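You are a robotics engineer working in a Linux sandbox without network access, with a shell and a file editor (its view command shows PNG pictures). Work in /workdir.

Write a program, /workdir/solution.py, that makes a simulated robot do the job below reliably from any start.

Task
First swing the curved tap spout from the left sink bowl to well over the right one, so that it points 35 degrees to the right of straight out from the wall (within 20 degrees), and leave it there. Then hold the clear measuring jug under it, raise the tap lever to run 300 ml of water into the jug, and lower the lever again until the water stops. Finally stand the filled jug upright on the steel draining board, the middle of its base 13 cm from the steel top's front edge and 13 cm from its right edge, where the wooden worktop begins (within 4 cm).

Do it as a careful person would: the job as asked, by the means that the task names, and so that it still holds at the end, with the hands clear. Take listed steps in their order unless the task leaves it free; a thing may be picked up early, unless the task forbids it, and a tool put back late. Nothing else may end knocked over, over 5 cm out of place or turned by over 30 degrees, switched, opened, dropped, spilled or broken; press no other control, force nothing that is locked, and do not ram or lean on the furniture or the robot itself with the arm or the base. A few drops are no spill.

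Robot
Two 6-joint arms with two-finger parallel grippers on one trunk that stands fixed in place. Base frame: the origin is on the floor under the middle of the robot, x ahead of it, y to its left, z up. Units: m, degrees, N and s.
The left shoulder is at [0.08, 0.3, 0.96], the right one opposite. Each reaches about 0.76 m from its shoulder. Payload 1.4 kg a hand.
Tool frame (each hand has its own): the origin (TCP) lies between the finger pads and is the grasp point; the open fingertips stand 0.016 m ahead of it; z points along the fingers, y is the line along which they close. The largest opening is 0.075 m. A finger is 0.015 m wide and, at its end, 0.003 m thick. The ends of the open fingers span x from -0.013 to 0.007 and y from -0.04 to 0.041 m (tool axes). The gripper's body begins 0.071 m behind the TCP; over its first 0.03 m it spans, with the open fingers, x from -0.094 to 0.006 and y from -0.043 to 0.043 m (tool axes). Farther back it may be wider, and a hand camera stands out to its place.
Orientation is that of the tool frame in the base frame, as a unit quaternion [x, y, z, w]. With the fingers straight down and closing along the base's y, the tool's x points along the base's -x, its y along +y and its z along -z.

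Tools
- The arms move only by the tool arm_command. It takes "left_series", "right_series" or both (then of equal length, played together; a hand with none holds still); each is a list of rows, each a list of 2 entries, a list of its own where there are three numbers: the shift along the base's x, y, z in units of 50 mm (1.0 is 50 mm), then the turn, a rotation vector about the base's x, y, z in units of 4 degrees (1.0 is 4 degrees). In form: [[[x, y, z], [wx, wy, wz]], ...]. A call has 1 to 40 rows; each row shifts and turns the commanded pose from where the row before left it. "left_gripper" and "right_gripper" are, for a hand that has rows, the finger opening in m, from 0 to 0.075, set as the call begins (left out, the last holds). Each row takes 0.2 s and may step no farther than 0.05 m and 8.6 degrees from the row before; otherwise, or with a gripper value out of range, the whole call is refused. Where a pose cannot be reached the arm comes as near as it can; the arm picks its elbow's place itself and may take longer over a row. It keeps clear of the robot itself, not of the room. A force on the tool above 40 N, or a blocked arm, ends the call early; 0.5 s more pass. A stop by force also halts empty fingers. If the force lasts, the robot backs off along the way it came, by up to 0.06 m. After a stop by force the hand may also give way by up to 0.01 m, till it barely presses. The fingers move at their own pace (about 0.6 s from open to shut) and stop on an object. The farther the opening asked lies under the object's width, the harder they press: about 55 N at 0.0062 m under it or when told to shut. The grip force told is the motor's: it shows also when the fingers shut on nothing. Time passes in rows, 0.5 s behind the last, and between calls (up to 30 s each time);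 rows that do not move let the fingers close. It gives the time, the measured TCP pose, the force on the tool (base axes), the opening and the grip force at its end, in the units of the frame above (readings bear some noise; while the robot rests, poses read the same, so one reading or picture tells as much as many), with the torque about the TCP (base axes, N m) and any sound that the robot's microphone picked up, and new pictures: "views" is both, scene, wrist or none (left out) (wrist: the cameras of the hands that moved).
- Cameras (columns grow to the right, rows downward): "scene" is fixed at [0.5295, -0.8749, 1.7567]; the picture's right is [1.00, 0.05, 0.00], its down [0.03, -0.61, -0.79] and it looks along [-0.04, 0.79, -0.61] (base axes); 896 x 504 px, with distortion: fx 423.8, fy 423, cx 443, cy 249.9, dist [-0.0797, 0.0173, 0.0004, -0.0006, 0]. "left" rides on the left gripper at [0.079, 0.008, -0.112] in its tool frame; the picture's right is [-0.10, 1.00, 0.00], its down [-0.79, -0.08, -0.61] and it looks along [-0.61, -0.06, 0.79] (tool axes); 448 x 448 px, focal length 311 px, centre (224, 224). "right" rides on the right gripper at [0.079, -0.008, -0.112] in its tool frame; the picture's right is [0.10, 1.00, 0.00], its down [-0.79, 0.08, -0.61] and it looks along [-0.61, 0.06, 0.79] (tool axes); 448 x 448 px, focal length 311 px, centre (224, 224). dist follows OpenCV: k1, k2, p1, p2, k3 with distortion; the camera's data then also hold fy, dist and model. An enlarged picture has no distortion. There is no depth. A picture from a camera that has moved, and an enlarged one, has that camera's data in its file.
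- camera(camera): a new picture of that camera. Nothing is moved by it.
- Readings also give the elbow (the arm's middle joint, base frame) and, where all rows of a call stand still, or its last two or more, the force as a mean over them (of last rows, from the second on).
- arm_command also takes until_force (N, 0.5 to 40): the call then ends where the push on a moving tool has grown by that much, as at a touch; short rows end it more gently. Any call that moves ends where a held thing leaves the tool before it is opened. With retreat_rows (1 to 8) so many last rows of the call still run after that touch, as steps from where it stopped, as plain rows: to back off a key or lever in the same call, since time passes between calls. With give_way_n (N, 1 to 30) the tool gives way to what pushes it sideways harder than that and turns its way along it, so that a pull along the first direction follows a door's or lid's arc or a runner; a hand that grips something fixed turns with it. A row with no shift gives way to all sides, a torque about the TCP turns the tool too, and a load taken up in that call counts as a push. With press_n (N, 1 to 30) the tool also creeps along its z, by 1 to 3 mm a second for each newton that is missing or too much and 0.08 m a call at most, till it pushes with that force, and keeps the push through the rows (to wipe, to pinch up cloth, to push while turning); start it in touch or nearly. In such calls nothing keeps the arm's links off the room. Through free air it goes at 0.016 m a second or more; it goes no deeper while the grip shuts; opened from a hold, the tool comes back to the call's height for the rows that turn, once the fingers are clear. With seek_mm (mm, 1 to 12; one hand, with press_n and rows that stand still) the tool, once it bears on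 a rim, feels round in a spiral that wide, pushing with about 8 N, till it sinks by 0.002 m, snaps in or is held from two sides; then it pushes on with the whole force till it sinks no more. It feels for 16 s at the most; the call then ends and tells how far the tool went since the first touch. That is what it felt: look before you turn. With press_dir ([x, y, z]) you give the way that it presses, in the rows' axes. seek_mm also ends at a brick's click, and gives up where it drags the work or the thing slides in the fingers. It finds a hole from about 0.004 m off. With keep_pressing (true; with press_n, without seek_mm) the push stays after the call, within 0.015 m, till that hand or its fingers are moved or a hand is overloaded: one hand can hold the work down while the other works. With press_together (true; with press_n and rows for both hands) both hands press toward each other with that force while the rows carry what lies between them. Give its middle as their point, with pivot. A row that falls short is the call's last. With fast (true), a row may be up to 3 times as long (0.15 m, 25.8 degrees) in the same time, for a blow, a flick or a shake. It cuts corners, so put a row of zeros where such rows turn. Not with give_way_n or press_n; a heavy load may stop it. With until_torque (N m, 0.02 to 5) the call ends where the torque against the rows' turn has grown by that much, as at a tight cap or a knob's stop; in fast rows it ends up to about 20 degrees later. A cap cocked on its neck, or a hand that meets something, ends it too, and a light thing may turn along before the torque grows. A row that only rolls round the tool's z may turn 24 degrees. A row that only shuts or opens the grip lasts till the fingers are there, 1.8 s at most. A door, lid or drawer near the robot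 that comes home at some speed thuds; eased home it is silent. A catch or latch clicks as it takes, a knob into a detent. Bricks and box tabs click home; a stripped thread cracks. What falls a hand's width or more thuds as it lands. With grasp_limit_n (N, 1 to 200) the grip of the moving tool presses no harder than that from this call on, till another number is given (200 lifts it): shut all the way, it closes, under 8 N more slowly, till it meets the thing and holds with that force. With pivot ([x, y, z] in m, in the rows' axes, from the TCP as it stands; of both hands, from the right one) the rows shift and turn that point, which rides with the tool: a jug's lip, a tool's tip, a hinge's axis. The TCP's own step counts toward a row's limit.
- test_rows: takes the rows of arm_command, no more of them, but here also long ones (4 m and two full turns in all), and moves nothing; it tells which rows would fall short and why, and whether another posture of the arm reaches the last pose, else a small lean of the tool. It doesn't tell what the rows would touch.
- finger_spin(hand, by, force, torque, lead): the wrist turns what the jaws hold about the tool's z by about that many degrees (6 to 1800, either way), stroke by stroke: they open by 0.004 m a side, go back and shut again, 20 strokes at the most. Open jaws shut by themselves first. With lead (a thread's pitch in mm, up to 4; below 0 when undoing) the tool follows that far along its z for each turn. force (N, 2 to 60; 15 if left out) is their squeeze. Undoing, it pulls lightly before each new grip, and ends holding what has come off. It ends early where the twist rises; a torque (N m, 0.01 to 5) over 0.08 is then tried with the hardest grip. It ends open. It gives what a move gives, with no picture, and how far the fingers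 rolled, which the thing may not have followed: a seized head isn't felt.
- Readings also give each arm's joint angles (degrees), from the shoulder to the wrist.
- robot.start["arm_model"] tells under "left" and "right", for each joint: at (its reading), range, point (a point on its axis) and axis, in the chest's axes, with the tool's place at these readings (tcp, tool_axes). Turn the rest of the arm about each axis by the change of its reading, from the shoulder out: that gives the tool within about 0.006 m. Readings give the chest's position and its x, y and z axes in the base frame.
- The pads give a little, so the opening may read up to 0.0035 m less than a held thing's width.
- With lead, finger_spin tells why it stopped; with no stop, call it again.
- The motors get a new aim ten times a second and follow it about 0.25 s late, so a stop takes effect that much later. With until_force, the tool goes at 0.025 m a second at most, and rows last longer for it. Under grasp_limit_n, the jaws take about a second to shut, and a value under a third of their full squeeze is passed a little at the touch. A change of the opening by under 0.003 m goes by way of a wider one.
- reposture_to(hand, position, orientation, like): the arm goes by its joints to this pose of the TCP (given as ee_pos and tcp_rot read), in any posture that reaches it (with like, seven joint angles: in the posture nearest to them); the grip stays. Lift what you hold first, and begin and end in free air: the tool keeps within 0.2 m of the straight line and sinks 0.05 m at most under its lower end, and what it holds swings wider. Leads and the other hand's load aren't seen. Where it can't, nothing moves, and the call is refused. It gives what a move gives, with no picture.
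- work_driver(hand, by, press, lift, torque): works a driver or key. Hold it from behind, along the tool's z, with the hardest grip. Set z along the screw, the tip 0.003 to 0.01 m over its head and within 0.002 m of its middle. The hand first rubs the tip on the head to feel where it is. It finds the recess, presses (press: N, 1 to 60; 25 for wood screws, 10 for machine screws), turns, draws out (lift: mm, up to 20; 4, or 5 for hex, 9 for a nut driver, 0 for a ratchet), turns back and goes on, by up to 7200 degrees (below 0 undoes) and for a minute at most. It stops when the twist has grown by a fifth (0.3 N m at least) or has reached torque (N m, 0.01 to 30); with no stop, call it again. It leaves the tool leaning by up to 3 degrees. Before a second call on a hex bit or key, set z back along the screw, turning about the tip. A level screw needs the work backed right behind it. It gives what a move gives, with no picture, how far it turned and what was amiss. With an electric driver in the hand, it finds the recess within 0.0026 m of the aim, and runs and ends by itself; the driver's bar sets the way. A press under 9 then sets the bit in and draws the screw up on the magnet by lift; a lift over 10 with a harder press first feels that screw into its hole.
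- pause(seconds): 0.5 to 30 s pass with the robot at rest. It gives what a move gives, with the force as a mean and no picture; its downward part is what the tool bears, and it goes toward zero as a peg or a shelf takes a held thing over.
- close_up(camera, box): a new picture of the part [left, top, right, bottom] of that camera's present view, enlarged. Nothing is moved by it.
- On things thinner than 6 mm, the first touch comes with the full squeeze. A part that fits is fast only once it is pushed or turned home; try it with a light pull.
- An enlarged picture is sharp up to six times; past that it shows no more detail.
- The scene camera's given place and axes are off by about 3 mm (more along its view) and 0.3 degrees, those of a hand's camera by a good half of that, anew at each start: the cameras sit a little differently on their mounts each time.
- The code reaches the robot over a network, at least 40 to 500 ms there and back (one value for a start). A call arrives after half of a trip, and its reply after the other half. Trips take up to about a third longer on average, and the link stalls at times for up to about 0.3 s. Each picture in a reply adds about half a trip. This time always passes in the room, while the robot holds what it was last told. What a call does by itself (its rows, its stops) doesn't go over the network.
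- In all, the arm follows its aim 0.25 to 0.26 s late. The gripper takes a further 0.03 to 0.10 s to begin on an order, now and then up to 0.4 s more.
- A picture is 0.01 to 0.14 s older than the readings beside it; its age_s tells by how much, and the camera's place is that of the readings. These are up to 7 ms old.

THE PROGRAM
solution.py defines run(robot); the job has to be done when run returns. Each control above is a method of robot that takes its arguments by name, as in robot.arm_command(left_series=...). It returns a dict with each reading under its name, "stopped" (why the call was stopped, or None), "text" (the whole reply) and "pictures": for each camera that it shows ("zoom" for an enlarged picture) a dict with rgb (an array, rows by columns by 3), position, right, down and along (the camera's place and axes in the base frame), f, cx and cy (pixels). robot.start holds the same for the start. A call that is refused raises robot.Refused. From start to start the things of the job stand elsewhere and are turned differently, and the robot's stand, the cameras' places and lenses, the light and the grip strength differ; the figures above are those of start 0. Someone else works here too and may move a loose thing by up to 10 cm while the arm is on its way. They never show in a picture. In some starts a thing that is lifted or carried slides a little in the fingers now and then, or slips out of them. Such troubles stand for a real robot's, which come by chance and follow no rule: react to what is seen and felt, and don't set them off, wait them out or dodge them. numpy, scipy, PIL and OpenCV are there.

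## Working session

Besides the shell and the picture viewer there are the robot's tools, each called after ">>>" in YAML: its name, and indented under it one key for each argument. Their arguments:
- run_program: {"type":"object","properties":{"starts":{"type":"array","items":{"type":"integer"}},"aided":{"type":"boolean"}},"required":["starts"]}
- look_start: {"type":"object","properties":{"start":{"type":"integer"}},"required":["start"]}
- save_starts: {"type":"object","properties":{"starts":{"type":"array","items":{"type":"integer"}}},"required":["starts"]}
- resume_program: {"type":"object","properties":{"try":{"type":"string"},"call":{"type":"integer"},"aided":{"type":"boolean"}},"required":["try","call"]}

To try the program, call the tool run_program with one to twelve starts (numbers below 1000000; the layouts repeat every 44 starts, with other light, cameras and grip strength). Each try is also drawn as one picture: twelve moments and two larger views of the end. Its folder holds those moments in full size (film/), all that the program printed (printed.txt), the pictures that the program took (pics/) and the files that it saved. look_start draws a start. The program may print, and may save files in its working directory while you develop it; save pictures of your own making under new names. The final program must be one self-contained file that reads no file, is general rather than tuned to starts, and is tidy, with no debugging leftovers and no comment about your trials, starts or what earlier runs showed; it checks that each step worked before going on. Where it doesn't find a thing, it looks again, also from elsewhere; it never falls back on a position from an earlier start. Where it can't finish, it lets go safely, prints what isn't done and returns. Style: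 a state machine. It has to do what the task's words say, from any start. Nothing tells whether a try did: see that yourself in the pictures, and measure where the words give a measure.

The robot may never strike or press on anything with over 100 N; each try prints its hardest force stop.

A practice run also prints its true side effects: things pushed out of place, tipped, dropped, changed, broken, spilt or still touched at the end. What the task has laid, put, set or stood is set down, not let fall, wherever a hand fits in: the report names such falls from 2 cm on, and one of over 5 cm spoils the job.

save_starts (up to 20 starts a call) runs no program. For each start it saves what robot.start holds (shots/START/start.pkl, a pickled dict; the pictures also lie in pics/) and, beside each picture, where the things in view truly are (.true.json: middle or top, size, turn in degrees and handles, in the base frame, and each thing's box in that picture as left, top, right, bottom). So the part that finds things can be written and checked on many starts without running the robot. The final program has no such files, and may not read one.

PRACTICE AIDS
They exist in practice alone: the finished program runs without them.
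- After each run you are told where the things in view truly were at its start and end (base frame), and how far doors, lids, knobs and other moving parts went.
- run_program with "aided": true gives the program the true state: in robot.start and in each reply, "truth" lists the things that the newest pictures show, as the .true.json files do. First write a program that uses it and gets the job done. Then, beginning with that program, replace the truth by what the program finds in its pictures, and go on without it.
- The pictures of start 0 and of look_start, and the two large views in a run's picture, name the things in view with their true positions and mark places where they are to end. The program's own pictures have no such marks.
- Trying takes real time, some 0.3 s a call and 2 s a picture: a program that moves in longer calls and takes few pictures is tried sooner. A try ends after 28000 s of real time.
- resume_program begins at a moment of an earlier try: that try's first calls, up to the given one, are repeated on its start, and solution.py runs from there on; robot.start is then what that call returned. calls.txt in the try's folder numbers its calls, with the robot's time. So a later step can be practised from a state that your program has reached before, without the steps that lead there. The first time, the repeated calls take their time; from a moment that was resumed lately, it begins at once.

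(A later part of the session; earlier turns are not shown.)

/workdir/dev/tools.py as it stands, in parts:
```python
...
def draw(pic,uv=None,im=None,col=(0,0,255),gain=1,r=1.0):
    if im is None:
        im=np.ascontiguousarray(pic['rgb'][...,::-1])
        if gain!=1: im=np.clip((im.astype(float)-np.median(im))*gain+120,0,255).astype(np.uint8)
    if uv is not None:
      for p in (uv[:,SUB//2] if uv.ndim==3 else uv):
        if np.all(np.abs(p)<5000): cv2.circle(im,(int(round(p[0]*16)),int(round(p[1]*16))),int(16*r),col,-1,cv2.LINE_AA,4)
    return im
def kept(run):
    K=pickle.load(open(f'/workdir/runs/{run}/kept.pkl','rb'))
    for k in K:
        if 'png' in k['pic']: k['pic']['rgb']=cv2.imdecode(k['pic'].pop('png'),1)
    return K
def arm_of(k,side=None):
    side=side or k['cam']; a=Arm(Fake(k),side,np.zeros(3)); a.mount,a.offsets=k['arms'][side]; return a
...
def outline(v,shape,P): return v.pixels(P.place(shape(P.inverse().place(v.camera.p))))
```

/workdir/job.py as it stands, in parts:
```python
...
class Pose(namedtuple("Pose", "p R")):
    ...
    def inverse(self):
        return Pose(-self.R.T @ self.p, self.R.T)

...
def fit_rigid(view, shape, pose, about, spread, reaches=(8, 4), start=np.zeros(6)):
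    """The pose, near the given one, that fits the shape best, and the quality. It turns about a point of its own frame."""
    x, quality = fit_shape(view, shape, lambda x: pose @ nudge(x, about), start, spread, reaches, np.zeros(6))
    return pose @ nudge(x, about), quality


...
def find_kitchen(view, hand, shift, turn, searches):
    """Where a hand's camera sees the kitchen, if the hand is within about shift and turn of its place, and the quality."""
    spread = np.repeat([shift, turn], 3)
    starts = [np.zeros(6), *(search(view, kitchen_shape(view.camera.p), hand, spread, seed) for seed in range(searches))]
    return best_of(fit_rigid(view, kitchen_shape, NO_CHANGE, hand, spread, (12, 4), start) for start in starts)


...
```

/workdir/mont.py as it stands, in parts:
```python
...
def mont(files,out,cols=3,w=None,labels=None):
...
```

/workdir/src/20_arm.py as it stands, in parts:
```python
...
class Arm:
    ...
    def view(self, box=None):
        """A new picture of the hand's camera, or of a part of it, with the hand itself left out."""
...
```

```bash
cd /workdir && cat src/40_job.py
```

```text
# ---------------------------------------------------------------- the job

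GOAL = np.array([STEEL_FRONT + 0.13, STEEL_RIGHT + 0.13, BOARD_Z])
BOARD = (-0.48, -0.06), (-0.74, -0.34)
SPOUT_ANGLE = 35.0
VOLUME = 300.0
JUG_WEIGHT = 1.9
HANDLE_GRIP = hand_pose([0.0645, 0.0, 0.081], 180, 22)
CARRY_HEIGHT = 0.034
LEVER_PLAY, LEVER_FLOW = 4.8, 0.68  # degrees that the soft wrist loses; ml a row for each degree beyond them
SINK_SEEN, KITCHEN_SEEN, SPOUT_SEEN, JUG_SEEN, WATER_SEEN = 0.12, 0.16, 0.12, 0.11, 0.25
MOST_VISITS = 8


class Job:
    """A state machine: each state does one step, checks it and returns the state that follows."""

    def __init__(self, robot):
        self.link = Link(robot)
        self.visits = Counter()
        self.spout = self.jug = None  # as last seen
        self.seat = None  # how the jug sits in the fingers, while they are shut on its handle
        self.on_lever = None  # the pose of the hand, while it is shut on the lever
        self.volume, self.dosed = 0.0, 0.0  # ml seen in the jug; ml that the lever's strokes were meant to give
        self.misses = 0
        self.tap_shut, self.jug_stood, self.giving_up = True, False, False

    def run(self):
        state = self.locate_sink
        while state:
            try:
                self.visits[state] += 1
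                if self.visits[state] > MOST_VISITS:
                    raise Trouble(f"{state.__name__.replace('_', ' ')} was tried too often")
                state = state()
            except Stopped as stop:
                self.stopped_arm, state = stop.arm, self.recover
            except Trouble as trouble:
                print(f"Can't go on: {trouble}.")
                state = None if self.giving_up else self.give_up
        steps = {"swinging the spout over the right bowl": self.spout_swung,
                 f"running {VOLUME:.0f} ml into the jug (it holds {self.volume:.0f} ml)": abs(self.volume - VOLUME) < 25,
                 "shutting the tap": self.tap_shut,
                 "standing the jug at its place on the board": self.jug_stood}
        undone = [step for step, done in steps.items() if not done]
        print(f"Not done: {'; '.join(undone)}." if undone else f"Done: the jug holds {self.volume:.0f} ml.")

    def note(self, *words):
        pass

    @property
    def spout_swung(self):
        return self.spout is not None and abs(self.spout - SPOUT_ANGLE) < 9

    @property
    def filled(self):
        return self.volume > VOLUME - 7

    @property
    def holding(self):
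        return self.seat is not None and 0.012 < self.jug_arm.gap < 0.026

    @property
    def held(self):
        """The jug's pose in the tool frame."""
        return HANDLE_GRIP.inverse() @ nudge(self.seat, HANDLE_MIDDLE)

    # ---- looking

    def look(self, arm, first=False):
        """A picture of the hand's camera. The kitchen in it tells the arm where its hand truly is."""
        view, hand = arm.view(), arm.pose
        kitchen, quality = find_kitchen(view, hand.p, *((0.015, 3.5, 3) if first else (0.005, 1.0, 0)))
        if quality < KITCHEN_SEEN + 0.03 and not first:
            effort = (0.015, 3.5, 3) if self.seat is None else (0.008, 1.5, 1)
            wide, wide_quality = find_kitchen(view, hand.p, *effort)
            if wide_quality > quality + 0.02:
                kitchen, quality = wide, wide_quality
        view.placed = quality > KITCHEN_SEEN
        if view.placed:
            arm.learn(kitchen.inverse() @ hand)
            view.camera = arm.pose @ hand.inverse() @ view.camera
        self.note("look", arm.side, round(quality, 2), (1000 * (arm.pose.p - hand.p)).round(), turn_between(hand, arm.pose).round(1))
        return view

    def scene_view(self, points):
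        picture = self.link.call("close_up", camera="scene", box=self.scene.box(points))["pictures"]["zoom"]
        return View(picture, self.to_sink)

    def see_jug(self, reach):
        """Looks for the standing jug where it was last seen and within reach of there. Tells how far it has moved."""
        view, (x, y, _) = self.look(self.jug_arm), self.jug.p
        jug, quality = best_of([fit_standing_jug(view, self.jug), find_jug(view, (x - reach, x + reach), (y - reach, y + reach))])
        self.note("see jug", round(quality, 2), jug.p.round(3), round(azimuth_of(jug.R[:, 0])))
        if quality < JUG_SEEN:
            return np.inf
        moved = np.linalg.norm(jug.place(HANDLE_MIDDLE) - self.jug.place(HANDLE_MIDDLE))
        self.jug = upright([*jug.place(0.07 * UP)[:2], BOARD_Z], azimuth_of(jug.R[:, 0]))
        return moved

    def see_seat(self, view, wet=False):
        """Measures anew how the jug sits in the fingers."""
        seat, quality = fit_seat(view, self.jug_arm.pose @ HANDLE_GRIP.inverse(), self.seat, wet or self.volume > 0)
        self.note("seat", round(quality, 2), (seat * [1000, 1000, 1000, 1, 1, 1]).round(1))
        if quality > JUG_SEEN:
            self.seat = seat
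        return quality > JUG_SEEN

    def see_held_jug(self):
        return self.see_seat(self.look(self.jug_arm))

    def see_water(self, more, spread):
        """Measures the water in the held jug, which is thought to have grown by more ml. Tells whether it was seen."""
        arm = self.jug_arm
        for _ in range(2):
            self.link.call("pause", seconds=1.5)
            whole = self.look(arm)
            self.see_seat(whole, wet=True)
            view = arm.view(whole.box((arm.pose @ self.held).place(np.r_[ring(0.06, -0.004), ring(0.06, 0.07)])))
            self.see_seat(view, wet=True)
            volume, clearness = find_volume(view, arm.pose @ self.held, self.volume + more, spread)
            self.note("water", volume, round(clearness, 2), "expected", round(self.volume + more))
            if clearness > WATER_SEEN:
                self.volume = volume
                return True
            spread *= 2
        return False

    # ---- planning

    def rest_pose(self, arm, azimuth=0.0, dip=35.0):
        return hand_pose(arm.mount + 0.33 * heading(azimuth) + 0.2 * UP, azimuth, dip)

    def out_of_sight_pose(self, rank):
        """A resting pose of the jug's arm that leaves the scene camera a clear view of the board."""
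        arm, board = self.jug_arm, np.array([np.mean(BOARD[0]), np.mean(BOARD[1]), 1.0])
        sight = board + np.outer(np.linspace(0, 1, 30), self.scene.camera.p - board)
        poses = [self.rest_pose(arm, azimuth) for azimuth in (40, 0, -35, -70)]
        poses.sort(key=lambda pose: -min(np.linalg.norm(sight - pose.place([0, 0, z]), axis=1).min() for z in (0, -0.2)))
        return poses[rank % 2]

    def outlet(self, angle, z):
        return z * UP - SPOUT_REACH * heading(angle)

    def handle_ease(self, jug):
        arm, grip = self.jug_arm, jug @ HANDLE_GRIP
        back = grip.shifted(0.07 * jug.R[:, 0])
        off_worktop = back.place(-TCP_FROM_WRIST)[1] - (STEEL_RIGHT - 0.14)
        sideways = abs(arm.joints(back)[4])
        return min(arm.ease(grip), arm.ease(back), arm.ease(back.shifted(0.13 * UP)), 400 * off_worktop, 75 - sideways)

    def plan_turn(self, jug):
        """A pinch on the rim, and where to stand the jug with it so that its handle faces the arm, or more nearly so."""
        arm, places = self.jug_arm, []
        for x, y, off in itertools.product((-0.33, -0.27, -0.21), (-0.45, -0.53), range(-110, 111, 10)):
            spot = np.array([x, y, BOARD_Z])
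            place = upright(spot, arm.bearing(spot) + 180 + off)
            ease = self.handle_ease(place)
            places.append((min(ease, 20) if ease > 12 else -abs(off) / 4, place))
        places.sort(key=lambda entry: -entry[0])
        best, best_score = None, -np.inf
        for dip, side, at in itertools.product((50, 40, 32), (1, -1), [*range(50, 141, 15), *range(-50, -141, -15)]):
            pinch = hand_pose(0.057 * heading(at) + 0.132 * UP, at + 90 * side, dip)

            def room(where):
                return min(arm.ease(where @ pinch), arm.ease((where @ pinch).shifted(0.07 * UP)))

            if room(jug) < 4:
                continue
            for merit, place in places:
                turn = azimuth_of((place @ pinch).R[:, 2]) - azimuth_of((jug @ pinch).R[:, 2])
                score = merit + 0.3 * dip - 0.03 * abs(turn) - 15 * np.linalg.norm(place.p - jug.p)
                if score > best_score and room(place) >= 4:
                    best, best_score = (pinch, place, turn), score
        if best is None:
            raise Trouble("the jug stands out of reach")
        return best

    def over_bowl(self):
        spot = self.outlet(self.spout, BOARD_Z + CARRY_HEIGHT)
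        bearing = self.jug_arm.bearing(spot)
        return upright(spot - 0.08 * heading(bearing), bearing + 180)

    def under_spout(self):
        """The jug under the spout's mouth. Where the arm is short, the jug is held lower, leaning back and off centre."""
        arm, spot = self.jug_arm, self.outlet(self.spout, 0.895) - 0.006 * LEFT
        bearing = arm.bearing(spot)
        for short in np.arange(0, 0.041, 0.002):
            jug = upright(spot - short * heading(bearing) - min(short, 0.025) * UP, bearing + 180)
            jug = jug.turned(-np.clip(500 * (short - 0.016), 0, 10) * heading(bearing + 90), jug.p + JUG_HEIGHT * UP)
            if arm.ease(jug @ self.held.inverse()) > 1:
                break
        return jug

    def stream_offset(self):
        """How far from the middle of the jug's mouth the water would fall."""
        mouth = (self.jug_arm.pose @ self.held).place(JUG_HEIGHT * UP)
        return np.hypot(*(mouth - self.outlet(self.spout, 0.0))[:2])

    def at_lever(self, back=0.0, up=0.0):
        """The fingers round the lever. Where the arm is short, they point up a little and take it nearer their tips."""
        arm, pin = self.tap_arm, LEVER_PIVOT + 0.056 * UP
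        for part in np.linspace(0, 1, 11):
            grip = hand_pose(pin, arm.bearing(pin), 2 - 10 * min(1.4 * part, 1))
            grip = grip.shifted((0.005 - 0.016 * part) * grip.R[:, 2])
            if arm.ease(grip) > (2 if part < 1 else -13):
                return grip.shifted(-back * heading(arm.bearing(pin)) + up * UP)
        raise Trouble("the lever is out of the free hand's reach")

    # ---- states: getting ready

    def locate_sink(self):
        picture = self.link.call("camera", camera="scene")["pictures"]["scene"]
        sink, quality = find_sink(View(picture, NO_CHANGE))
        self.note("sink", round(quality, 2), sink.p.round(3))
        if quality < SINK_SEEN:
            return self.locate_sink
        self.to_sink = sink.inverse()
        self.scene = View(picture, self.to_sink)
        middle = np.array([-0.2, -0.2, BOARD_Z])
        self.tap_arm, self.jug_arm = (Arm(self.link, side, sink.place(middle) - middle) for side in ("left", "right"))
        return self.place_hands

    def place_hands(self):
        """Raises each hand to face the tap and finds out where it truly is."""
        for arm in self.tap_arm, self.jug_arm:
            if arm.pose.p[2] < 1.0:
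                arm.glide(arm.pose.shifted((1.02 - arm.pose.p[2]) * UP))
            for more, dip in (0, 35), (-12, 27), (12, 42), (0, 20):
                arm.swing(self.rest_pose(arm, 0.6 * arm.bearing(0 * UP) + more, dip), grip=WIDE_OPEN)
                if self.look(arm, first=True).placed:
                    break
            else:
                raise Trouble(f"the {arm.side} camera doesn't show the kitchen")
        return self.check_spout

    # ---- states: the spout

    def check_spout(self):
        arm, retries = self.tap_arm, self.visits[self.check_spout] - self.visits[self.swing_spout] - 1
        bearing = arm.bearing(0 * UP) + (0, 8, -8)[retries % 3]
        arm.swing(hand_pose(1.15 * UP - 0.31 * heading(bearing), bearing, -5))
        view = self.look(arm)
        angle, quality = find_spout(view)
        self.note("spout", round(angle, 1), round(quality, 2))
        if quality < SPOUT_SEEN or not view.placed:
            return self.check_spout
        self.spout = angle
        return self.seek_jug if self.spout_swung else self.swing_spout

    def swing_spout(self):
        """Puts the open fingers astride the spout's mouth and pushes it round."""
        arm, way = self.tap_arm, np.sign(SPOUT_ANGLE - self.spout)

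        def astride(angle, pushing=0.0, back=0.0):
            outlet = self.outlet(angle, 1.176)
            bearing = arm.bearing(outlet)
            pose = hand_pose(outlet, bearing + np.clip(angle - bearing, -10, 20), -10)
            return pose.shifted(pose.R @ [0, -0.026 * way * pushing, 0.01 - back])

        first, last = self.spout, SPOUT_ANGLE + 2.5 * way
        arm.glide(astride(first, back=0.09))
        self.look(arm)
        arm.glide(astride(first))
        arm.glide(astride(first, 1))
        arm.move(lambda t: astride(first + t * (last - first), 1), 0.015)
        arm.glide(astride(SPOUT_ANGLE))
        arm.glide(astride(SPOUT_ANGLE, back=0.1))
        return self.check_spout

    # ---- states: getting hold of the jug

    def seek_jug(self):
        """Looks over the whole board with the scene camera; if that fails twice, part by part with the hand's."""
        if self.misses < 2:
            self.jug_arm.swing(self.out_of_sight_pose(self.misses), grip=WIDE_OPEN)
            view = self.scene_view(np.r_[grid(*BOARD, BOARD_Z), grid(*BOARD, BOARD_Z + JUG_HEIGHT)])
            self.jug, quality = find_jug(view, *BOARD)
            self.note("scene jug", round(quality, 2), self.jug.p.round(3), round(azimuth_of(self.jug.R[:, 0])))
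        elif self.misses < 6:
            self.jug = upright(grid(*(np.interp([0.25, 0.75], [0, 1], ends) for ends in BOARD), BOARD_Z)[self.misses - 2], 0)
        else:
            raise Trouble("the jug isn't to be seen on the board")
        return self.inspect_jug

    def inspect_jug(self):
        """Looks at the jug from close by, where it was last seen, and decides what to do with it."""
        arm, spot = self.jug_arm, self.jug.p
        bearing, distance = arm.bearing(spot), np.hypot(*(spot - arm.mount)[:2])
        above = (arm.mount + max(distance - 0.14, 0.22) * heading(bearing)) * [1, 1, 0] + 1.13 * UP
        arm.swing(hand_pose(above, bearing, 55), grip=WIDE_OPEN)
        if self.see_jug(0.12) == np.inf:
            self.misses += 1
            return self.seek_jug
        self.misses = 0
        if np.linalg.norm(self.jug.p - spot) > 0.04:
            return self.inspect_jug
        self.jug_stood = self.filled and np.linalg.norm(self.jug.p - GOAL) < 0.025
        if self.jug_stood or self.giving_up:
            return self.clear_hands
        return self.take_jug if self.handle_ease(self.jug) > 6 else self.turn_jug

    def turn_jug(self):
        """Pinches the rim and turns the jug so that its handle can be reached."""
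        arm = self.jug_arm
        pinch, place, turn = self.plan_turn(self.jug)
        self.note("turn", round(turn), place.p, round(azimuth_of(place.R[:, 0])), "dip", round(np.degrees(np.arcsin(-pinch.R[2, 2]))))
        turn_from = azimuth_of(self.jug.R[:, 0])
        arm.swing((self.jug @ pinch).shifted(0.07 * UP), grip=0.055)
        if self.see_jug(0.05) > 0.025:
            return self.inspect_jug
        jug, azimuth = self.jug, azimuth_of(self.jug.R[:, 0])
        turn += wrap(turn_from - azimuth)

        def lifted(t):
            return upright(jug.p + t * (place.p - jug.p) + 0.018 * UP, azimuth + t * turn) @ pinch

        arm.glide((jug @ pinch).shifted(0.04 * UP))
        arm.glide(jug @ pinch, 0.015)
        arm.settle(jug @ pinch)
        arm.set_grip(0.0)
        if 0.002 < arm.gap < 0.01:
            arm.load = self.weight, pinch.inverse().place(0.07 * UP)
            arm.glide(lifted(0), 0.01)
            arm.move(lifted, 0.025)
            arm.load = None
            arm.glide(place @ pinch, 0.008)
            self.jug = place
        arm.set_grip(0.045)
        arm.glide(arm.pose.shifted(0.08 * UP), 0.015)
        return self.inspect_jug

    def take_jug(self):
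        """Takes the handle deep between the fingers, so that their tips brace the jug's wall, and lifts it."""
        arm = self.jug_arm

        def before_handle(back, up=0.0):
            return (self.jug @ HANDLE_GRIP).shifted(back * self.jug.R[:, 0] + up * UP)

        arm.swing(before_handle(0.07, 0.13), grip=WIDE_OPEN)
        arm.glide(before_handle(0.07))
        if self.see_jug(0.05) > 0.025:
            arm.glide(arm.aim.shifted(0.13 * UP))
            return self.inspect_jug
        arm.glide(before_handle(0.06))
        arm.glide(before_handle(0), 0.012)
        arm.settle(before_handle(0))
        arm.set_grip(0.0)
        off = HANDLE_GRIP @ arm.pose.inverse() @ self.jug
        self.seat = np.array([-0.0045, 0.0, off.place(HANDLE_MIDDLE)[2] - HANDLE_MIDDLE[2], 0.0, turn_between(NO_CHANGE, off)[1], 0.0])
        if not (self.holding and self.see_held_jug()):
            return self.let_go
        jug = arm.pose @ self.held
        self.carry(upright([*jug.p[:2], BOARD_Z + CARRY_HEIGHT], azimuth_of(jug.R[:, 0])), 0.01, 0.01)
        return self.stand_jug if self.filled else self.hold_under_spout

    @property
    def weight(self):
        return JUG_WEIGHT + 0.00981 * self.volume

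    def carry(self, jug, step=0.02, within=None):
        """Takes the held jug to that pose and checks that it is still in the fingers."""
        arm = self.jug_arm
        arm.load = self.weight, self.held.place(0.05 * UP)
        arm.glide(jug @ self.held.inverse(), step)
        if within:
            arm.settle(jug @ self.held.inverse(), within)
        if not self.holding:
            raise Stopped(arm)

    def let_go(self):
        """Opens the hand and draws it back from the handle."""
        arm = self.jug_arm
        jug = arm.pose @ self.held
        self.jug = upright([*jug.p[:2], BOARD_Z], azimuth_of(jug.R[:, 0]))
        arm.load = self.seat = None
        arm.set_grip(WIDE_OPEN)
        back = arm.aim.shifted(0.07 * self.jug.R[:, 0])
        arm.glide(back, 0.012)
        arm.glide(back.shifted((1.11 - back.p[2]) * UP))
        return self.inspect_jug

    # ---- states: filling

    def hold_under_spout(self):
        if self.stream_offset() > 0.1:
            self.see_held_jug()
            self.carry(self.over_bowl())
        self.see_held_jug()
        for _ in range(3):
            self.carry(self.under_spout(), 0.012, 0.004)
            self.see_held_jug()
            miss = (self.jug_arm.pose @ self.held).p - self.under_spout().p
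            self.note("under", (1000 * miss).round(), self.stream_offset())
            if np.linalg.norm(miss) < 0.008:
                break
        if self.stream_offset() > 0.048:
            raise Trouble("the jug can't be held under the spout")
        return self.grip_lever

    def grip_lever(self):
        arm = self.tap_arm
        arm.swing(self.at_lever(0.24, 0.08), grip=0.05)
        arm.glide(self.at_lever(0.16, 0.04))
        self.look(arm)
        arm.glide(self.at_lever(0.07, 0.01))
        self.look(arm)
        arm.glide(self.at_lever(), 0.012)
        arm.settle(self.at_lever())
        arm.set_grip(0.0)
        if not 0.005 < arm.gap < 0.014:
            return self.leave_lever
        self.on_lever = arm.aim
        return self.fill

    def turn_lever(self, angles):
        """Takes the lever through the angles, a row each, and presses it lightly to its stop, all in one call."""
        poses = [self.on_lever.turned(-angle * AHEAD, LEVER_PIVOT) for angle in (*angles, -6, -6, -3)]
        self.tap_arm.follow([self.tap_arm.order_for(pose) for pose in poses])

    def fill(self):
        """Runs the water in shorter and shorter bursts and reads the level after each."""
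        while not self.filled and self.holding and self.stream_offset() < 0.05:
            if self.dosed > 2.5 * VOLUME:
                raise Trouble("the water in the jug doesn't rise as it should")
            missing, gain = VOLUME - self.volume, (self.volume + 30) / (self.dosed + 30)
            dose = min(80 if self.volume == 0 else 120, max(0.8 * missing, missing - 5)) / gain
            angle = 16 if dose > 30 else 12
            flow = LEVER_FLOW * (angle - LEVER_PLAY)
            rows = int(np.clip(round(dose / flow - 1.6), 1, 25))
            dose = flow * (rows + 1.6)
            self.dosed += dose
            self.note("dose", angle, rows, round(dose), round(gain, 2))
            self.turn_lever([angle / 3, 2 * angle / 3, *[angle] * rows, angle - 8, angle - 16])
            if not self.see_water(gain * dose, 6 + 0.25 * dose):
                break
        return self.leave_lever

    def leave_lever(self):
        """Lets go of the shut lever and checks that the water has stopped."""
        arm = self.tap_arm
        if self.on_lever:
            self.turn_lever([])
        self.on_lever = None
        arm.set_grip(0.05)
        arm.glide(self.at_lever(0.07, 0.01), 0.012)
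        arm.glide(self.at_lever(0.24, 0.08))
        if not self.holding:
            return self.let_go
        if self.dosed:
            before = self.volume
            self.see_water(0.0, 12.0)
            self.tap_shut = self.volume < before + 15
        if not self.tap_shut:
            return self.grip_lever
        return self.leave_spout if self.filled or self.giving_up else self.hold_under_spout

    # ---- states: standing the jug

    def leave_spout(self):
        self.tap_arm.swing(self.rest_pose(self.tap_arm, 10))
        self.carry(self.over_bowl(), 0.012, 0.008)
        return self.stand_jug

    def stand_jug(self):
        arm = self.jug_arm
        jug = max((upright(GOAL, arm.bearing(GOAL) + 180 + off) for off in sorted(range(-50, 51, 5), key=abs)),
                  key=lambda place: min(self.handle_ease(place), 25))
        self.see_held_jug()
        self.carry(jug.shifted(CARRY_HEIGHT * UP))
        self.see_held_jug()
        self.carry(jug.shifted(0.015 * UP), 0.01)
        arm.load = None
        arm.glide(jug @ self.held.inverse(), 0.005)
        return self.let_go

    def clear_hands(self):
        self.jug_arm.swing(self.rest_pose(self.jug_arm, 10))
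        return None

    # ---- states: when something has gone wrong

    def recover(self):
        """After a move that ended early: gets the hand clear and picks the job up again."""
        arm = self.stopped_arm
        if arm is self.tap_arm and self.seat is not None:
            return self.leave_lever
        if arm is self.tap_arm:
            arm.glide(arm.pose.shifted(-0.08 * arm.pose.R[:, 2]), 0.012)
            return self.check_spout
        if self.holding:
            return self.leave_spout if self.filled or self.giving_up else self.hold_under_spout
        if self.seat is not None:
            return self.let_go
        arm.load = None
        arm.set_grip(0.045)
        arm.glide(arm.pose.shifted(max(1.11 - arm.pose.p[2], 0.02) * UP), 0.012)
        return self.seek_jug if self.spout_swung else self.place_hands

    def give_up(self):
        """Shuts the tap and stands the jug down, if the hands have them."""
        self.giving_up = True
        self.visits.clear()
        if self.on_lever:
            return self.leave_lever
        return self.leave_spout if self.holding else None


def run(robot):
    Job(robot).run()
```

```bash
cd /workdir && cat dev/harness.py dev/tools.py dev/wrapper.py lg.sh geo.py
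```

```text
import os; os.environ['OMP_NUM_THREADS']='1'; os.environ['OPENBLAS_NUM_THREADS']='1'
import sys,pickle,time,traceback
sys.path.insert(0,'/workdir')
import numpy as np, job
from job import *
cv2.setNumThreads(1); np.set_printoptions(suppress=True,linewidth=200)
def where(depth=2):
    fr=sys._getframe(depth); names=[]
    while fr and fr.f_code.co_name!='run':
        if fr.f_code.co_name not in('call','follow','trace','move','<lambda>','<module>','<genexpr>','wrapped'): names.append(fr.f_code.co_name)
        fr=fr.f_back
    return '/'.join(names[::-1])
class Proxy:
    """logs every call; hides the truth from the program"""
    limit=420
    def __init__(s,robot):
        s.r=robot; s.start=robot.start; s.Refused=robot.Refused; s.f=open('log.txt','w'); s.n=0; s.truth={}; s.job=None; s.kept=[]; s.note(robot.start); s.t0=time.time(); s.read={}
    def log(s,*a): print(*a,file=s.f,flush=True)
    def note(s,r):
        for t in r.get('truth',[]) or []: s.truth[t['name']]=t
    def tr(s):
        T=s.truth
        if 'measuring jug' not in T or 'tap spout' not in T: return ''
        j=T['measuring jug']; o=np.array(T['tap spout']['pivot']); p=np.array(j['centre'])-o-0.0135*heading(j['yaw'])
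        return f"TRUE jug {p[:2].round(3)} yaw {j.get('yaw')} tilt {j.get('tilt')} foot {j.get('foot_top_z',[0])[0]} "+' '.join(f"{k[4:]} {v.get('now')}" for k,v in T.items() if k.startswith('tap'))
    def __getattr__(s,name):
        def call(**k):
            if s.n>s.limit or time.time()-s.t0>2400: s.log('HARNESS LIMIT'); raise SystemExit('harness limit')
            try: r=getattr(s.r,name)(**k)
            except s.Refused as e: s.log('REFUSED',name,e); raise
            s.n+=1; s.note(r); tag=where(); J=s.job
            if 'left_ee_pos' in r: s.read={a:b for a,b in r.items() if a.startswith(('left_','right_'))}
            if name=='arm_command':
                for h in('left','right'):
                    if h+'_series' in k:
                        arm=[a for a in(J.tap_arm,J.jug_arm) if a.side==h][0]; aim=chain(arm.told)[0].shifted(MOUNT[h])
                        for sh,tu in k[h+'_series']: aim=Pose(aim.p+0.05*np.array(sh),rotation(4*np.array(tu))@aim.R)
                        P=Pose(np.array(r[h+'_ee_pos']),Rotation.from_quat(r[h+'_tcp_rot']).as_matrix()); K=arm.pose_at(joints_for(P.shifted(-MOUNT[h])))
                        extra={a:b for a,b in r.items() if not a.startswith(('left_','right_','chest')) and 'allow a turn' not in a and a not in('text','pictures','truth','t','stopped','stops so far')}
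                        s.log(f"#{s.n} t={r['t']:.1f} {tag} {h[0]} at={np.round(K.p,3)} err={np.round((P.p-aim.p)*1000).astype(int)} rot={np.round(turn_between(aim,P),1)} F={r[h+'_wrist_force']} gap={r[h+'_finger_gap']}",r['stopped'] or '',extra or '')
            else:
                s.log(f"#{s.n} {tag} {name}",s.tr() if 'pictures' in r and r['pictures'] else '')
                for cam,pic in (r.get('pictures') or {}).items():
                    pic=dict(pic); pic['png']=cv2.imencode('.png',pic.pop('rgb'))[1]
                    st={a.side:(a.mount,a.offsets) for a in(getattr(J,'tap_arm',None),getattr(J,'jug_arm',None)) if a}
                    s.kept.append(dict(tag=tag,cam=k.get('camera'),zoom=cam=='zoom',pic=pic,truth=dict(s.truth),read=s.read,n=s.n,arms=st,held=J.held if J.seat is not None else None,seat=J.seat,jug=getattr(J,'jug',None),volume=getattr(J,'volume',None),to_sink=getattr(J,'to_sink',None)))
            return r
        return call
def run(robot,cls=Job):
    p=Proxy(robot); j=p.job=cls(p); j.note=lambda *a:p.log('     >',*a)
    try: j.run()
    except Exception: p.log(traceback.format_exc()); print(traceback.format_exc()[-300:])
    finally: pickle.dump(p.kept,open('kept.pkl','wb')); p.log('real',round(time.time()-p.t0),'cpu',round(time.process_time()))
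import os; os.environ['OMP_NUM_THREADS']='1'; os.environ['OPENBLAS_NUM_THREADS']='1'
import sys; sys.path.insert(0,'/workdir')
from job import *
from mont import mont
import pickle,glob,time
from multiprocessing import Pool
cv2.setNumThreads(1)
np.set_printoptions(suppress=True,linewidth=200)
def draw(pic,uv=None,im=None,col=(0,0,255),gain=1,r=1.0):
    if im is None:
        im=np.ascontiguousarray(pic['rgb'][...,::-1])
        if gain!=1: im=np.clip((im.astype(float)-np.median(im))*gain+120,0,255).astype(np.uint8)
    if uv is not None:
      for p in (uv[:,SUB//2] if uv.ndim==3 else uv):
        if np.all(np.abs(p)<5000): cv2.circle(im,(int(round(p[0]*16)),int(round(p[1]*16))),int(16*r),col,-1,cv2.LINE_AA,4)
    return im
def kept(run):
    K=pickle.load(open(f'/workdir/runs/{run}/kept.pkl','rb'))
    for k in K:
        if 'png' in k['pic']: k['pic']['rgb']=cv2.imdecode(k['pic'].pop('png'),1)
    return K
def arm_of(k,side=None):
    side=side or k['cam']; a=Arm(Fake(k),side,np.zeros(3)); a.mount,a.offsets=k['arms'][side]; return a
class Fake:
    def __init__(s,k): s.set(k); s.arms=[]
    def set(s,k): s.readings=k['read']; s.pic=k['pic']
    def call(s,*a,**k): return {'pictures':{'left':s.pic,'right':s.pic,'zoom':s.pic}}
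def tap_of(k): return np.array(k['truth']['tap spout']['pivot'])*[1,1,0]
def jug_of(k):
    j=k['truth']['measuring jug']; return upright(np.array([*j['centre'][:2],0.897])-0.0135*heading(j['yaw'])-tap_of(k),j['yaw'])
def outline(v,shape,P): return v.pixels(P.place(shape(P.inverse().place(v.camera.p))))
import sys; sys.path.insert(0,'/workdir/dev')
from harness import run
#!/bin/bash
# lg.sh run [pattern]
sed 's/mixer knob/mk/; s/hold_under_spout/hus/; s/look_at_held_jug/lah/; s/ F=\[[^]]*\]//; s/ rot=\[[^]]*\]//; s/  */ /g' runs/$1/log.txt | grep -v "view camera $" | cut -c1-190 | grep -E "${2:-.}"
import numpy as np, cv2, pickle, json, glob, os
def project(cam,P):
    d=np.asarray(P,float)-cam['position']
    z=d@cam['along']; x=(d@cam['right'])/z; y=(d@cam['down'])/z
    if cam.get('dist') is not None:
        k1,k2,p1,p2,k3=cam['dist']; r=x*x+y*y; k=1+r*(k1+r*(k2+r*k3))
        x,y=x*k+2*p1*x*y+p2*(r+2*x*x), y*k+p1*(r+2*y*y)+2*p2*x*y
    return np.stack([cam['cx']+cam['f']*x, cam['cy']+cam.get('fy',cam['f'])*y],-1)
def ray(cam,uv):
    uv=np.asarray(uv,float)
    x=(uv[...,0]-cam['cx'])/cam['f']; y=(uv[...,1]-cam['cy'])/cam.get('fy',cam['f'])
    if cam.get('dist') is not None:
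        k1,k2,p1,p2,k3=cam['dist']; x0,y0=x,y
        for _ in range(10):
            r=x*x+y*y; k=1+r*(k1+r*(k2+r*k3))
    d=x[...,None]*cam['right']+y[...,None]*cam['down']+cam['along']
    return d/np.linalg.norm(d,axis=-1,keepdims=True)
def shot(i):
    s=pickle.load(open(f'/workdir/shots/{i}/start.pkl','rb'))
    T={x['name']:x for x in json.load(open(f'/workdir/shots/{i}/pics/000_scene.true.json'))['things']}
    return s,T
def loadpic(p):
    c=json.load(open(p[:-4]+'.json'))
    for k in('position','right','down','along','dist'):
        if k in c: c[k]=np.array(c[k],float)
    c['rgb']=cv2.imread(p)[...,::-1].copy()
    return c
def rectify(cam,xs,ys,z):
    X,Y=np.meshgrid(xs,ys,indexing='ij')
    P=np.stack([X,Y,np.full_like(X,z)],-1)
    uv=project(cam,P).astype(np.float32)-0.5
    im=cv2.remap(cam['rgb'],uv[...,0],uv[...,1],cv2.INTER_LINEAR)
    h,w=cam['rgb'].shape[:2]
    ok=(uv[...,0]>=0)&(uv[...,0]<w-1)&(uv[...,1]>=0)&(uv[...,1]<h-1)&((P-cam['position'])@cam['along']>0.05)
    return im,ok
```

```bash
cd /workdir && ./lg.sh 017_start1 | sed -n 1,110p; cat mont.py; cat t29.py | head -40
```

```text
#1 locate_sink camera TRUE jug [-0.324 -0.543] yaw 77.0 tilt 0 foot 0.897 spout -45.0
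 > sink 0.3 [ 0.779 0.32 -0.002]
#2 t=4.9 place_hands/swing l at=[-0.392 -0.016 1.158] err=[ 0 0 -3] gap=0.0753 
#3 place_hands/look/view camera TRUE jug [-0.324 -0.543] yaw 77.0 tilt 0 foot 0.897 spout -45.0
 > look left 0.27 [-19. -6. 28.] [-3.4 -8.5 1.2]
#4 t=15.8 place_hands/swing r at=[-0.421 -0.485 1.157] err=[ 0 -1 -4] gap=0.0749 
#5 place_hands/look/view camera TRUE jug [-0.395 -0.51 ] yaw 77.0 tilt 0 foot 0.897 spout -45.0
 > look right 0.26 [-11. -7. -0.] [-0.3 -0.6 0.9]
#6 t=26.9 check_spout/swing l at=[-0.311 -0.01 1.154] err=[-1 -1 4] gap=0.0753 
#7 check_spout/look/view camera TRUE jug [-0.395 -0.51 ] yaw 77.0 tilt 0 foot 0.897 spout -45.0 lever 0.0 mk 0.0
 > look left 0.36 [-1. -1. 0.] [-0.2 0.2 -0.1]
 > spout -45.4 0.17
#8 t=30.6 swing_spout/glide l at=[-0.185 0.104 1.16 ] err=[-2 -1 -2] gap=0.0753 
#9 swing_spout/look/view camera TRUE jug [-0.395 -0.51 ] yaw 77.0 tilt 0 foot 0.897 spout -45.0 lever 0.0 mk 0.0
 > look left 0.33 [ 0. -1. -1.] [-0.2 0.2 -0.1]
#10 t=33.9 swing_spout/glide l at=[-0.098 0.108 1.182] err=[-3 2 4] gap=0.0753 
#11 t=35.2 swing_spout/glide l at=[-0.092 0.082 1.175] err=[ 2 2 -3] gap=0.0753 
#12 t=42.8 swing_spout l at=[-0.105 -0.106 1.181] err=[-3 8 4] gap=0.0753 
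#13 t=44.2 swing_spout/glide l at=[-0.11 -0.084 1.168] err=[ 2 -1 -10] gap=0.0753 
#14 t=46.9 swing_spout/glide l at=[-0.203 -0.106 1.155] err=[ 4 1 -5] gap=0.0753 
#15 t=49.1 check_spout/swing l at=[-0.308 -0.009 1.153] err=[3 0 3] gap=0.0753 
#16 check_spout/look/view camera TRUE jug [-0.395 -0.51 ] yaw 77.0 tilt 0 foot 0.897 spout 32.5 lever 0.0 mk 0.0
 > look left 0.33 [0. 0. 2.] [ 0.1 -0.1 0. ]
 > spout 32.8 0.21
#17 t=55.3 seek_jug/swing r at=[-0.618 -0.937 1.159] err=[0 1 1] gap=0.0749 
#18 seek_jug/scene_view close_up TRUE jug [-0.395 -0.51 ] yaw 77.0 tilt 0 foot 0.897 spout 32.5 lever 0.0 mk 0.0
 > scene jug 0.24 [-0.397 -0.511 0.897] 77
#19 t=63.7 inspect_jug/swing r at=[-0.521 -0.556 1.129] err=[ 2 0 -1] gap=0.0749 
#20 inspect_jug/see_jug/look/view camera TRUE jug [-0.395 -0.51 ] yaw 77.0 tilt 0 foot 0.897 spout 32.5 lever 0.0 mk 0.0
 > look right 0.33 [-2. 0. -0.] [ 0.2 -0.3 -0.2]
 > see jug 0.18 [-0.397 -0.511 0.897] 78
 > turn 36 [-0.33 -0.53 0.897] 114 dip 50
#21 t=69.5 turn_jug/swing r at=[-0.433 -0.468 1.101] err=[-1 -3 2] gap=0.055 
#22 turn_jug/see_jug/look/view camera TRUE jug [-0.395 -0.51 ] yaw 77.0 tilt 0 foot 0.897 spout 32.5 lever 0.0 mk 0.0
 > look right 0.22 [-1. -2. 2.] [-0.4 -0. -0.1]
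 > see jug 0.18 [-0.395 -0.511 0.899] 77
#23 t=74.2 turn_jug/glide r at=[-0.429 -0.467 1.068] err=[ 1 -1 -1] gap=0.055 
#24 t=76.2 turn_jug/glide r at=[-0.429 -0.467 1.029] err=[ 1 -1 0] gap=0.055 
#25 t=77.9 turn_jug/set_grip r at=[-0.428 -0.467 1.031] err=[ 2 -1 2] gap=0.0052 
#26 t=79.7 turn_jug/glide r at=[-0.433 -0.469 1.046] err=[-6 -3 -7] gap=0.0052 
#27 t=83.5 turn_jug r at=[-0.389 -0.515 1.047] err=[-6 -2 -6] gap=0.0051 
#28 t=85.5 turn_jug/glide r at=[-0.383 -0.515 1.033] err=[ 1 -1 4] gap=0.0051 
#29 t=87.4 turn_jug/set_grip r at=[-0.384 -0.514 1.033] err=[1 0 4] gap=0.0452 
#30 t=91.0 turn_jug/glide r at=[-0.385 -0.515 1.114] err=[-1 0 1] gap=0.0452 
#31 t=94.7 inspect_jug/swing r at=[-0.465 -0.564 1.129] err=[ 1 -1 -1] gap=0.075 
#32 inspect_jug/see_jug/look/view camera TRUE jug [-0.33 -0.524] yaw 118.0 tilt 0 foot 0.897 spout 32.5 lever 0.0 mk 0.0
 > look right 0.27 [ 2. 2. -2.] [ 0.3 -0.1 0.3]
 > see jug 0.18 [-0.329 -0.525 0.898] 117
 > turn 57 [-0.33 -0.53 0.897] 174 dip 50
#33 t=101.4 turn_jug/swing r at=[-0.37 -0.567 1.1 ] err=[-1 -1 1] gap=0.0552 
#34 turn_jug/see_jug/look/view camera TRUE jug [-0.33 -0.524] yaw 118.0 tilt 0 foot 0.897 spout 32.5 lever 0.0 mk 0.0
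 > look right 0.32 [ 2. 0. -2.] [ 0.3 0. -0.1]
 > see jug 0.25 [-0.327 -0.526 0.897] 118
#35 t=105.3 turn_jug/glide r at=[-0.364 -0.568 1.067] err=[ 1 0 -2] gap=0.0552 
#36 t=107.5 turn_jug/glide r at=[-0.364 -0.567 1.027] err=[ 1 1 -2] gap=0.0552 
#37 t=109.2 turn_jug/set_grip r at=[-0.363 -0.566 1.03 ] err=[3 2 1] gap=0.0053 
#38 t=111.0 turn_jug/glide r at=[-0.368 -0.568 1.046] err=[-5 0 -8] gap=0.0053 
#39 t=115.8 turn_jug r at=[-0.32 -0.584 1.047] err=[-5 -1 -7] gap=0.0053 
#40 t=117.8 turn_jug/glide r at=[-0.318 -0.584 1.031] err=[-1 1 2] gap=0.0053 
#41 t=120.1 turn_jug/set_grip r at=[-0.318 -0.584 1.031] err=[-1 2 2] gap=0.0449 
#42 t=123.4 turn_jug/glide r at=[-0.319 -0.583 1.112] err=[-1 0 1] gap=0.0449 
#43 t=125.5 inspect_jug/swing r at=[-0.462 -0.563 1.13 ] err=[4 0 0] gap=0.0749 
#44 inspect_jug/see_jug/look/view camera TRUE jug [-0.332 -0.533] yaw 170.0 tilt 0 foot 0.897 spout 32.5 lever 0.0 mk 0.0
 > look right 0.28 [-1. -1. -1.] [-0. -0. -0.]
 > see jug 0.18 [-0.329 -0.533 0.895] 171
#45 t=131.3 take_jug/swing r at=[-0.461 -0.51 1.108] err=[1 1 0] gap=0.0749 
#46 t=134.1 take_jug/glide r at=[-0.461 -0.509 0.981] err=[0 1 3] gap=0.0749 
#47 take_jug/see_jug/look/view camera TRUE jug [-0.332 -0.533] yaw 170.0 tilt 0 foot 0.897 spout 32.5 lever 0.0 mk 0.0
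 > look right 0.33 [-1. -0. 1.] [-0.5 0.1 0.2]
 > see jug 0.19 [-0.33 -0.533 0.896] 170
#48 t=138.1 take_jug/glide r at=[-0.454 -0.512 0.979] err=[0 0 1] gap=0.0749 
#49 t=140.7 take_jug/glide r at=[-0.398 -0.523 0.975] err=[-3 -1 -3] gap=0.0749 
#50 t=141.8 take_jug/settle r at=[-0.395 -0.523 0.978] err=[-3 -1 -3] gap=0.0749 
#51 t=143.5 take_jug/set_grip r at=[-0.394 -0.522 0.978] err=[-2 -1 -3] gap=0.0183 
#52 take_jug/see_held_jug/look/view camera TRUE jug [-0.326 -0.533] yaw 170.0 tilt 0 foot 0.897 spout 32.5 lever 0.0 mk 0.0
 > look right 0.32 [-1. -1. -1.] [0. 0.1 0.3]
 > seat 0.18 [-4.7 -0.3 -2.3 -0.2 1.3 0.1]
#53 t=147.0 take_jug/carry/glide r at=[-0.396 -0.525 1.006] err=[ -5 -1 -17] gap=0.0183 
#54 hus/see_held_jug/look/view camera TRUE jug [-0.328 -0.534] yaw 171.0 tilt 3 foot 0.917 spout 32.5 lever 0.0 mk 0.0
 > look right 0.32 [-0. 1. -1.] [-0.1 0.1 0.1]
 > seat 0.19 [-5.5 -0.4 -2.5 -0.2 1.4 0.1]
#55 t=155.1 hus/carry/glide r at=[-0.239 -0.187 1.018] err=[ -4 -6 -16] gap=0.0183 
#56 hus/see_held_jug/look/view camera TRUE jug [-0.184 -0.142] yaw -139.0 tilt 3 foot 0.924 spout 32.5 lever 0.0 mk 0.0
 > look right 0.22 [-0. -3. -4.] [-0.7 0.8 -0.6]
 > seat 0.21 [-6.7 0.2 -3.5 0.3 1.7 0.3]
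#57 t=159.4 hus/carry/glide r at=[-0.196 -0.149 0.958] err=[ -6 -4 -17] gap=0.0183 
#58 t=160.5 hus/carry/settle r at=[-0.192 -0.147 0.955] err=[ -5 -3 -14] gap=0.0183 
#59 hus/see_held_jug/look/view camera TRUE jug [-0.139 -0.097] yaw -138.0 tilt 2 foot 0.869 spout 32.5 lever 0.0 mk 0.0
 > look right 0.19 [ 1. 0. -1.] [-0.2 0. 0.4]
 > seat 0.25 [-6.8 -0.1 -3.1 -0.1 1.1 -0.1]
 > under [ 1. 1. -2.] 0.024037351684068082
#60 t=163.3 grip_lever/swing l at=[-0.243 0.032 1.091] err=[-4 -1 -5] gap=0.0501 
#61 t=165.5 grip_lever/glide l at=[-0.163 0.041 1.055] err=[-3 -1 0] gap=0.0501 
#62 grip_lever/look/view camera TRUE jug [-0.139 -0.097] yaw -138.0 tilt 2 foot 0.869 spout 32.5 lever 0.0 mk 0.0
 > look left 0.35 [-1. 0. -2.] [-0.1 0. 0.2]
#63 t=168.5 grip_lever/glide l at=[-0.073 0.053 1.03 ] err=[-2 2 4] gap=0.0501 
#64 grip_lever/look/view camera TRUE jug [-0.139 -0.097] yaw -138.0 tilt 2 foot 0.868 spout 32.5 lever 0.0 mk 0.0
 > look left 0.3 [-3. 2. -2.] [ 0.1 0.2 -0. ]
#65 t=174.8 grip_lever/glide l at=[-0.002 0.061 1.006] err=[ 0 2 -10] gap=0.0501 
#66 t=176.0 grip_lever/settle l at=[-0.004 0.058 1.024] err=[ 0 3 -2] gap=0.0501 
#67 t=177.4 grip_lever/settle l at=[-0.003 0.058 1.014] err=[ 0 2 -4] gap=0.0501 
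#68 t=179.2 grip_lever/set_grip l at=[-0.004 0.057 1.005] err=[ -2 2 -13] gap=0.0002 
#69 t=180.9 leave_lever/set_grip l at=[-0.003 0.058 1.016] err=[ 0 2 -2] gap=0.0498 
#70 t=186.8 leave_lever/glide l at=[-0.071 0.051 1.015] err=[ 1 0 -10] gap=0.0498 
#71 t=190.3 leave_lever/glide l at=[-0.239 0.033 1.096] err=[ 3 -1 0] gap=0.0498 
#72 hus/see_held_jug/look/view camera TRUE jug [-0.139 -0.098] yaw -138.0 tilt 2 foot 0.866 spout 32.5 lever 0.0 mk 0.0
 > look right 0.19 [-1. -2. 0.] [-0. 0. 0.]
 > seat 0.26 [-7.2 -0.1 -2.9 -0.3 1. -0.2]
#73 t=194.3 hus/carry/glide r at=[-0.194 -0.149 0.954] err=[ -4 -4 -24] gap=0.0183 
#74 t=195.5 hus/carry/settle r at=[-0.193 -0.148 0.958] err=[ -5 -6 -22] gap=0.0183 
import sys,cv2,numpy as np
def mont(files,out,cols=3,w=None,labels=None):
    ims=[cv2.imread(f) if isinstance(f,str) else f for f in files]
    if w: ims=[cv2.resize(i,(w,int(i.shape[0]*w/i.shape[1])),interpolation=cv2.INTER_AREA if w<i.shape[1] else cv2.INTER_CUBIC) for i in ims]
    H=max(i.shape[0] for i in ims);W=max(i.shape[1] for i in ims)
    rows=(len(ims)+cols-1)//cols
    M=np.zeros((rows*H,cols*W,3),np.uint8)
    for k,i in enumerate(ims):
        r,c=divmod(k,cols);M[r*H:r*H+i.shape[0],c*W:c*W+i.shape[1]]=i
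        l=labels[k] if labels else (files[k].split('/')[-1] if isinstance(files[k],str) else '')
        cv2.putText(M,str(l),(c*W+4,r*H+16),0,0.5,(0,0,0),3);cv2.putText(M,str(l),(c*W+4,r*H+16),0,0.5,(0,255,255),1)
    cv2.imwrite(out,M)
if __name__=='__main__':
    mont(sys.argv[4:],sys.argv[1],int(sys.argv[2]),int(sys.argv[3]) or None)
import sys; sys.path.insert(0,'dev')
from tools import *
from scipy.optimize import minimize
R=pickle.load(open('dev/k28.pkl','rb'))
def kf(par,show=False):
    sa,sw,sm,da,dw,dm,rp,rr,L=par; errs=[]; nll=0
    for run,side,q0,m,obs in R:
        J=chain(q0)[1][:,:3]; C=np.c_[np.eye(6),-J]*np.radians([sa]*3+[sw]*3)[:,None]; P=C.T@C+np.diag([0]*6+[sm*1e-3]*3)**2; x=np.zeros(9); ql=q0
        for n,o in enumerate(obs):
            if o['ql']<0.17: continue
            P=P+np.diag(np.r_[np.radians([da]*3+[dw]*3),[dm*1e-3]*3]**2); x0=x.copy(); S=o['S']
            far=S.R@[-0.3,0,1.0]*L; A=np.eye(6); A[:3,3:]=-np.cross(np.eye(3),far).T
            Rm=A@np.diag(np.r_[[rp*1e-3]*3,np.radians([rr]*3)]**2)@A.T
            for it in range(2):
                T,M=chain(o['q']+np.degrees(x[:6])); H=np.r_[M,np.eye(6)[:3]].T
                miss=np.r_[S.p-T.p-m-x[6:],np.radians(turn_between(T,S))]
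                if it==0: pre=miss
                Sg=H@P@H.T+Rm; K=P@H.T@np.linalg.inv(Sg); inn=miss+H@(x-x0); x=x0+K@inn
            d2=inn@np.linalg.solve(Sg,inn); nll+=0.5*np.linalg.slogdet(Sg)[1]+7*np.log1p(d2/8)
            P=P-K@H@P; T=chain(o['q']+np.degrees(x[:6]))[0]; post=S.p-T.p-m-x[6:]
            if n: errs.append(np.r_[np.linalg.norm(pre[:3])*1000,np.degrees(np.linalg.norm(pre[3:])),np.linalg.norm(post)*1000,d2])
            if show and n and (errs[-1][0]>9 or d2>25): print(run,side,n,o['tag'][:20],round(o['ql'],2),(pre[:3]*1000).round(),np.degrees(pre[3:]).round(1),'post',(post*1000).round(),round(d2))
        if show: print('   ',run,side,np.degrees(x[:6]).round(1),(x[6:]*1000).round())
    e=np.array(errs); return nll,np.percentile(e,[50,90,100],axis=0).round(1).T.tolist()
p0=np.array([.7,3.3,6,.25,.25,2.5,2,.25,.15]); print(kf(p0))
r=minimize(lambda z:kf(p0*np.exp(z))[0],np.zeros(9),method='Powell',options=dict(maxfev=350,xtol=.05,ftol=1e-4)); p=p0*np.exp(r.x); print(p.round(2)); print(kf(p,True))
```

```bash
cd /workdir && cat > t30.py <<'E'
import sys; sys.path.insert(0,'dev')
from tools import *
ims=[]
for run in ['017_start1','017_start4','017_start6','017_start15']:
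    K=[k for k in kept(run) if k['tag'].startswith('grip_lever')][:2]
    for k in K:
        a=arm_of(k); v=a.view(); hand=a.pose
        P,q=find_kitchen(v,hand.p,0.005,1.0,0)
        P2,q2=fit_rigid(v,mixer_shape,P,hand.p,np.repeat([0.006,0.3],3),(12,4))
        print(run,k['n'],round(q,2),round(q2,2),((P.inverse()@hand).p*1000).round(),((P2.inverse()@hand).p*1000).round(),a.offsets.round(1))
        im=draw(k['pic']); im=cv2.resize(im,None,fx=1.5,fy=1.5)
        uv=outline(v,kitchen_shape,P); draw(None,(uv+.5)*1.5-.5,im)
        uv=outline(v,mixer_shape,P2); draw(None,(uv+.5)*1.5-.5,im,(0,255,0))
        if k is K[1]: ims.append(im)
mont(ims,'v/a.png',2)
print(json.dumps(k['truth'],default=str) if 0 else {n:t for n,t in k['truth'].items() if n.startswith('tap')})
E
python3 t30.py
```

```text
017_start1 62 0.35 0.21 [-164.   41. 1053.] [-165.   40. 1052.] [-0.3 -0.2 -0.2 -7.9 -0.6 -3.9]
017_start1 64 0.3 0.12 [ -77.   56. 1029.] [ -76.   56. 1033.] [-0.3 -0.  -0.2 -8.  -0.4 -4. ]
017_start4 52 0.32 0.18 [-154.   91. 1052.] [-154.   91. 1052.] [-0.7  0.5  0.5  2.   1.6  1.3]
017_start4 54 0.3 0.12 [ -66.   72. 1031.] [ -66.   72. 1031.] [-0.8  0.6  0.4  2.   1.8  1.3]
017_start6 40 0.29 0.16 [-155.   82. 1052.] [-157.   82. 1053.] [ 0.1  0.1  0.2  3.5 -1.7  1.1]
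017_start6 42 0.27 0.13 [ -66.   70. 1033.] [ -56.   68. 1036.] [ 0.1  0.2  0.1  3.4 -1.7  1.2]
017_start15 51 0.33 0.17 [-157.   44. 1051.] [-153.   43. 1051.] [ 0.4  0.2 -0.1 -0.3 -3.  -2.3]
017_start15 53 0.29 0.14 [ -67.   55. 1031.] [ -61.   52. 1032.] [ 0.6  0.3 -0.3 -0.4 -2.9 -2.4]
{'tap spout': {'name': 'tap spout', 'centre': [0.747, 0.298, 1.173], 'handles': [[0.692, 0.26, 1.234]], 'moves': 'turns', 'axis': [0.0, 0.0, 1.0], 'pivot': [0.79, 0.328, 0.99], 'now': 34.6, 'shut_open': [35.0, -45.0]}, 'tap lever': {'name': 'tap lever', 'centre': [0.79, 0.387, 1.007], 'handles': [[0.79, 0.387, 1.02]], 'moves': 'turns', 'axis': [-1.0, 0.0, 0.0], 'pivot': [0.79, 0.387, 0.96], 'now': 0.0, 'shut_open': [0.0, 32.0]}, 'tap mixer knob': {'name': 'tap mixer knob', 'centre': [0.79, 0.393, 0.96], 'handles': [[0.79, 0.393, 0.96]], 'moves': 'turns', 'axis': [0.0, -1.0, 0.0], 'pivot': [0.79, 0.38, 0.96], 'now': 0.0, 'shut_open': [0.0, 60.0]}}
```

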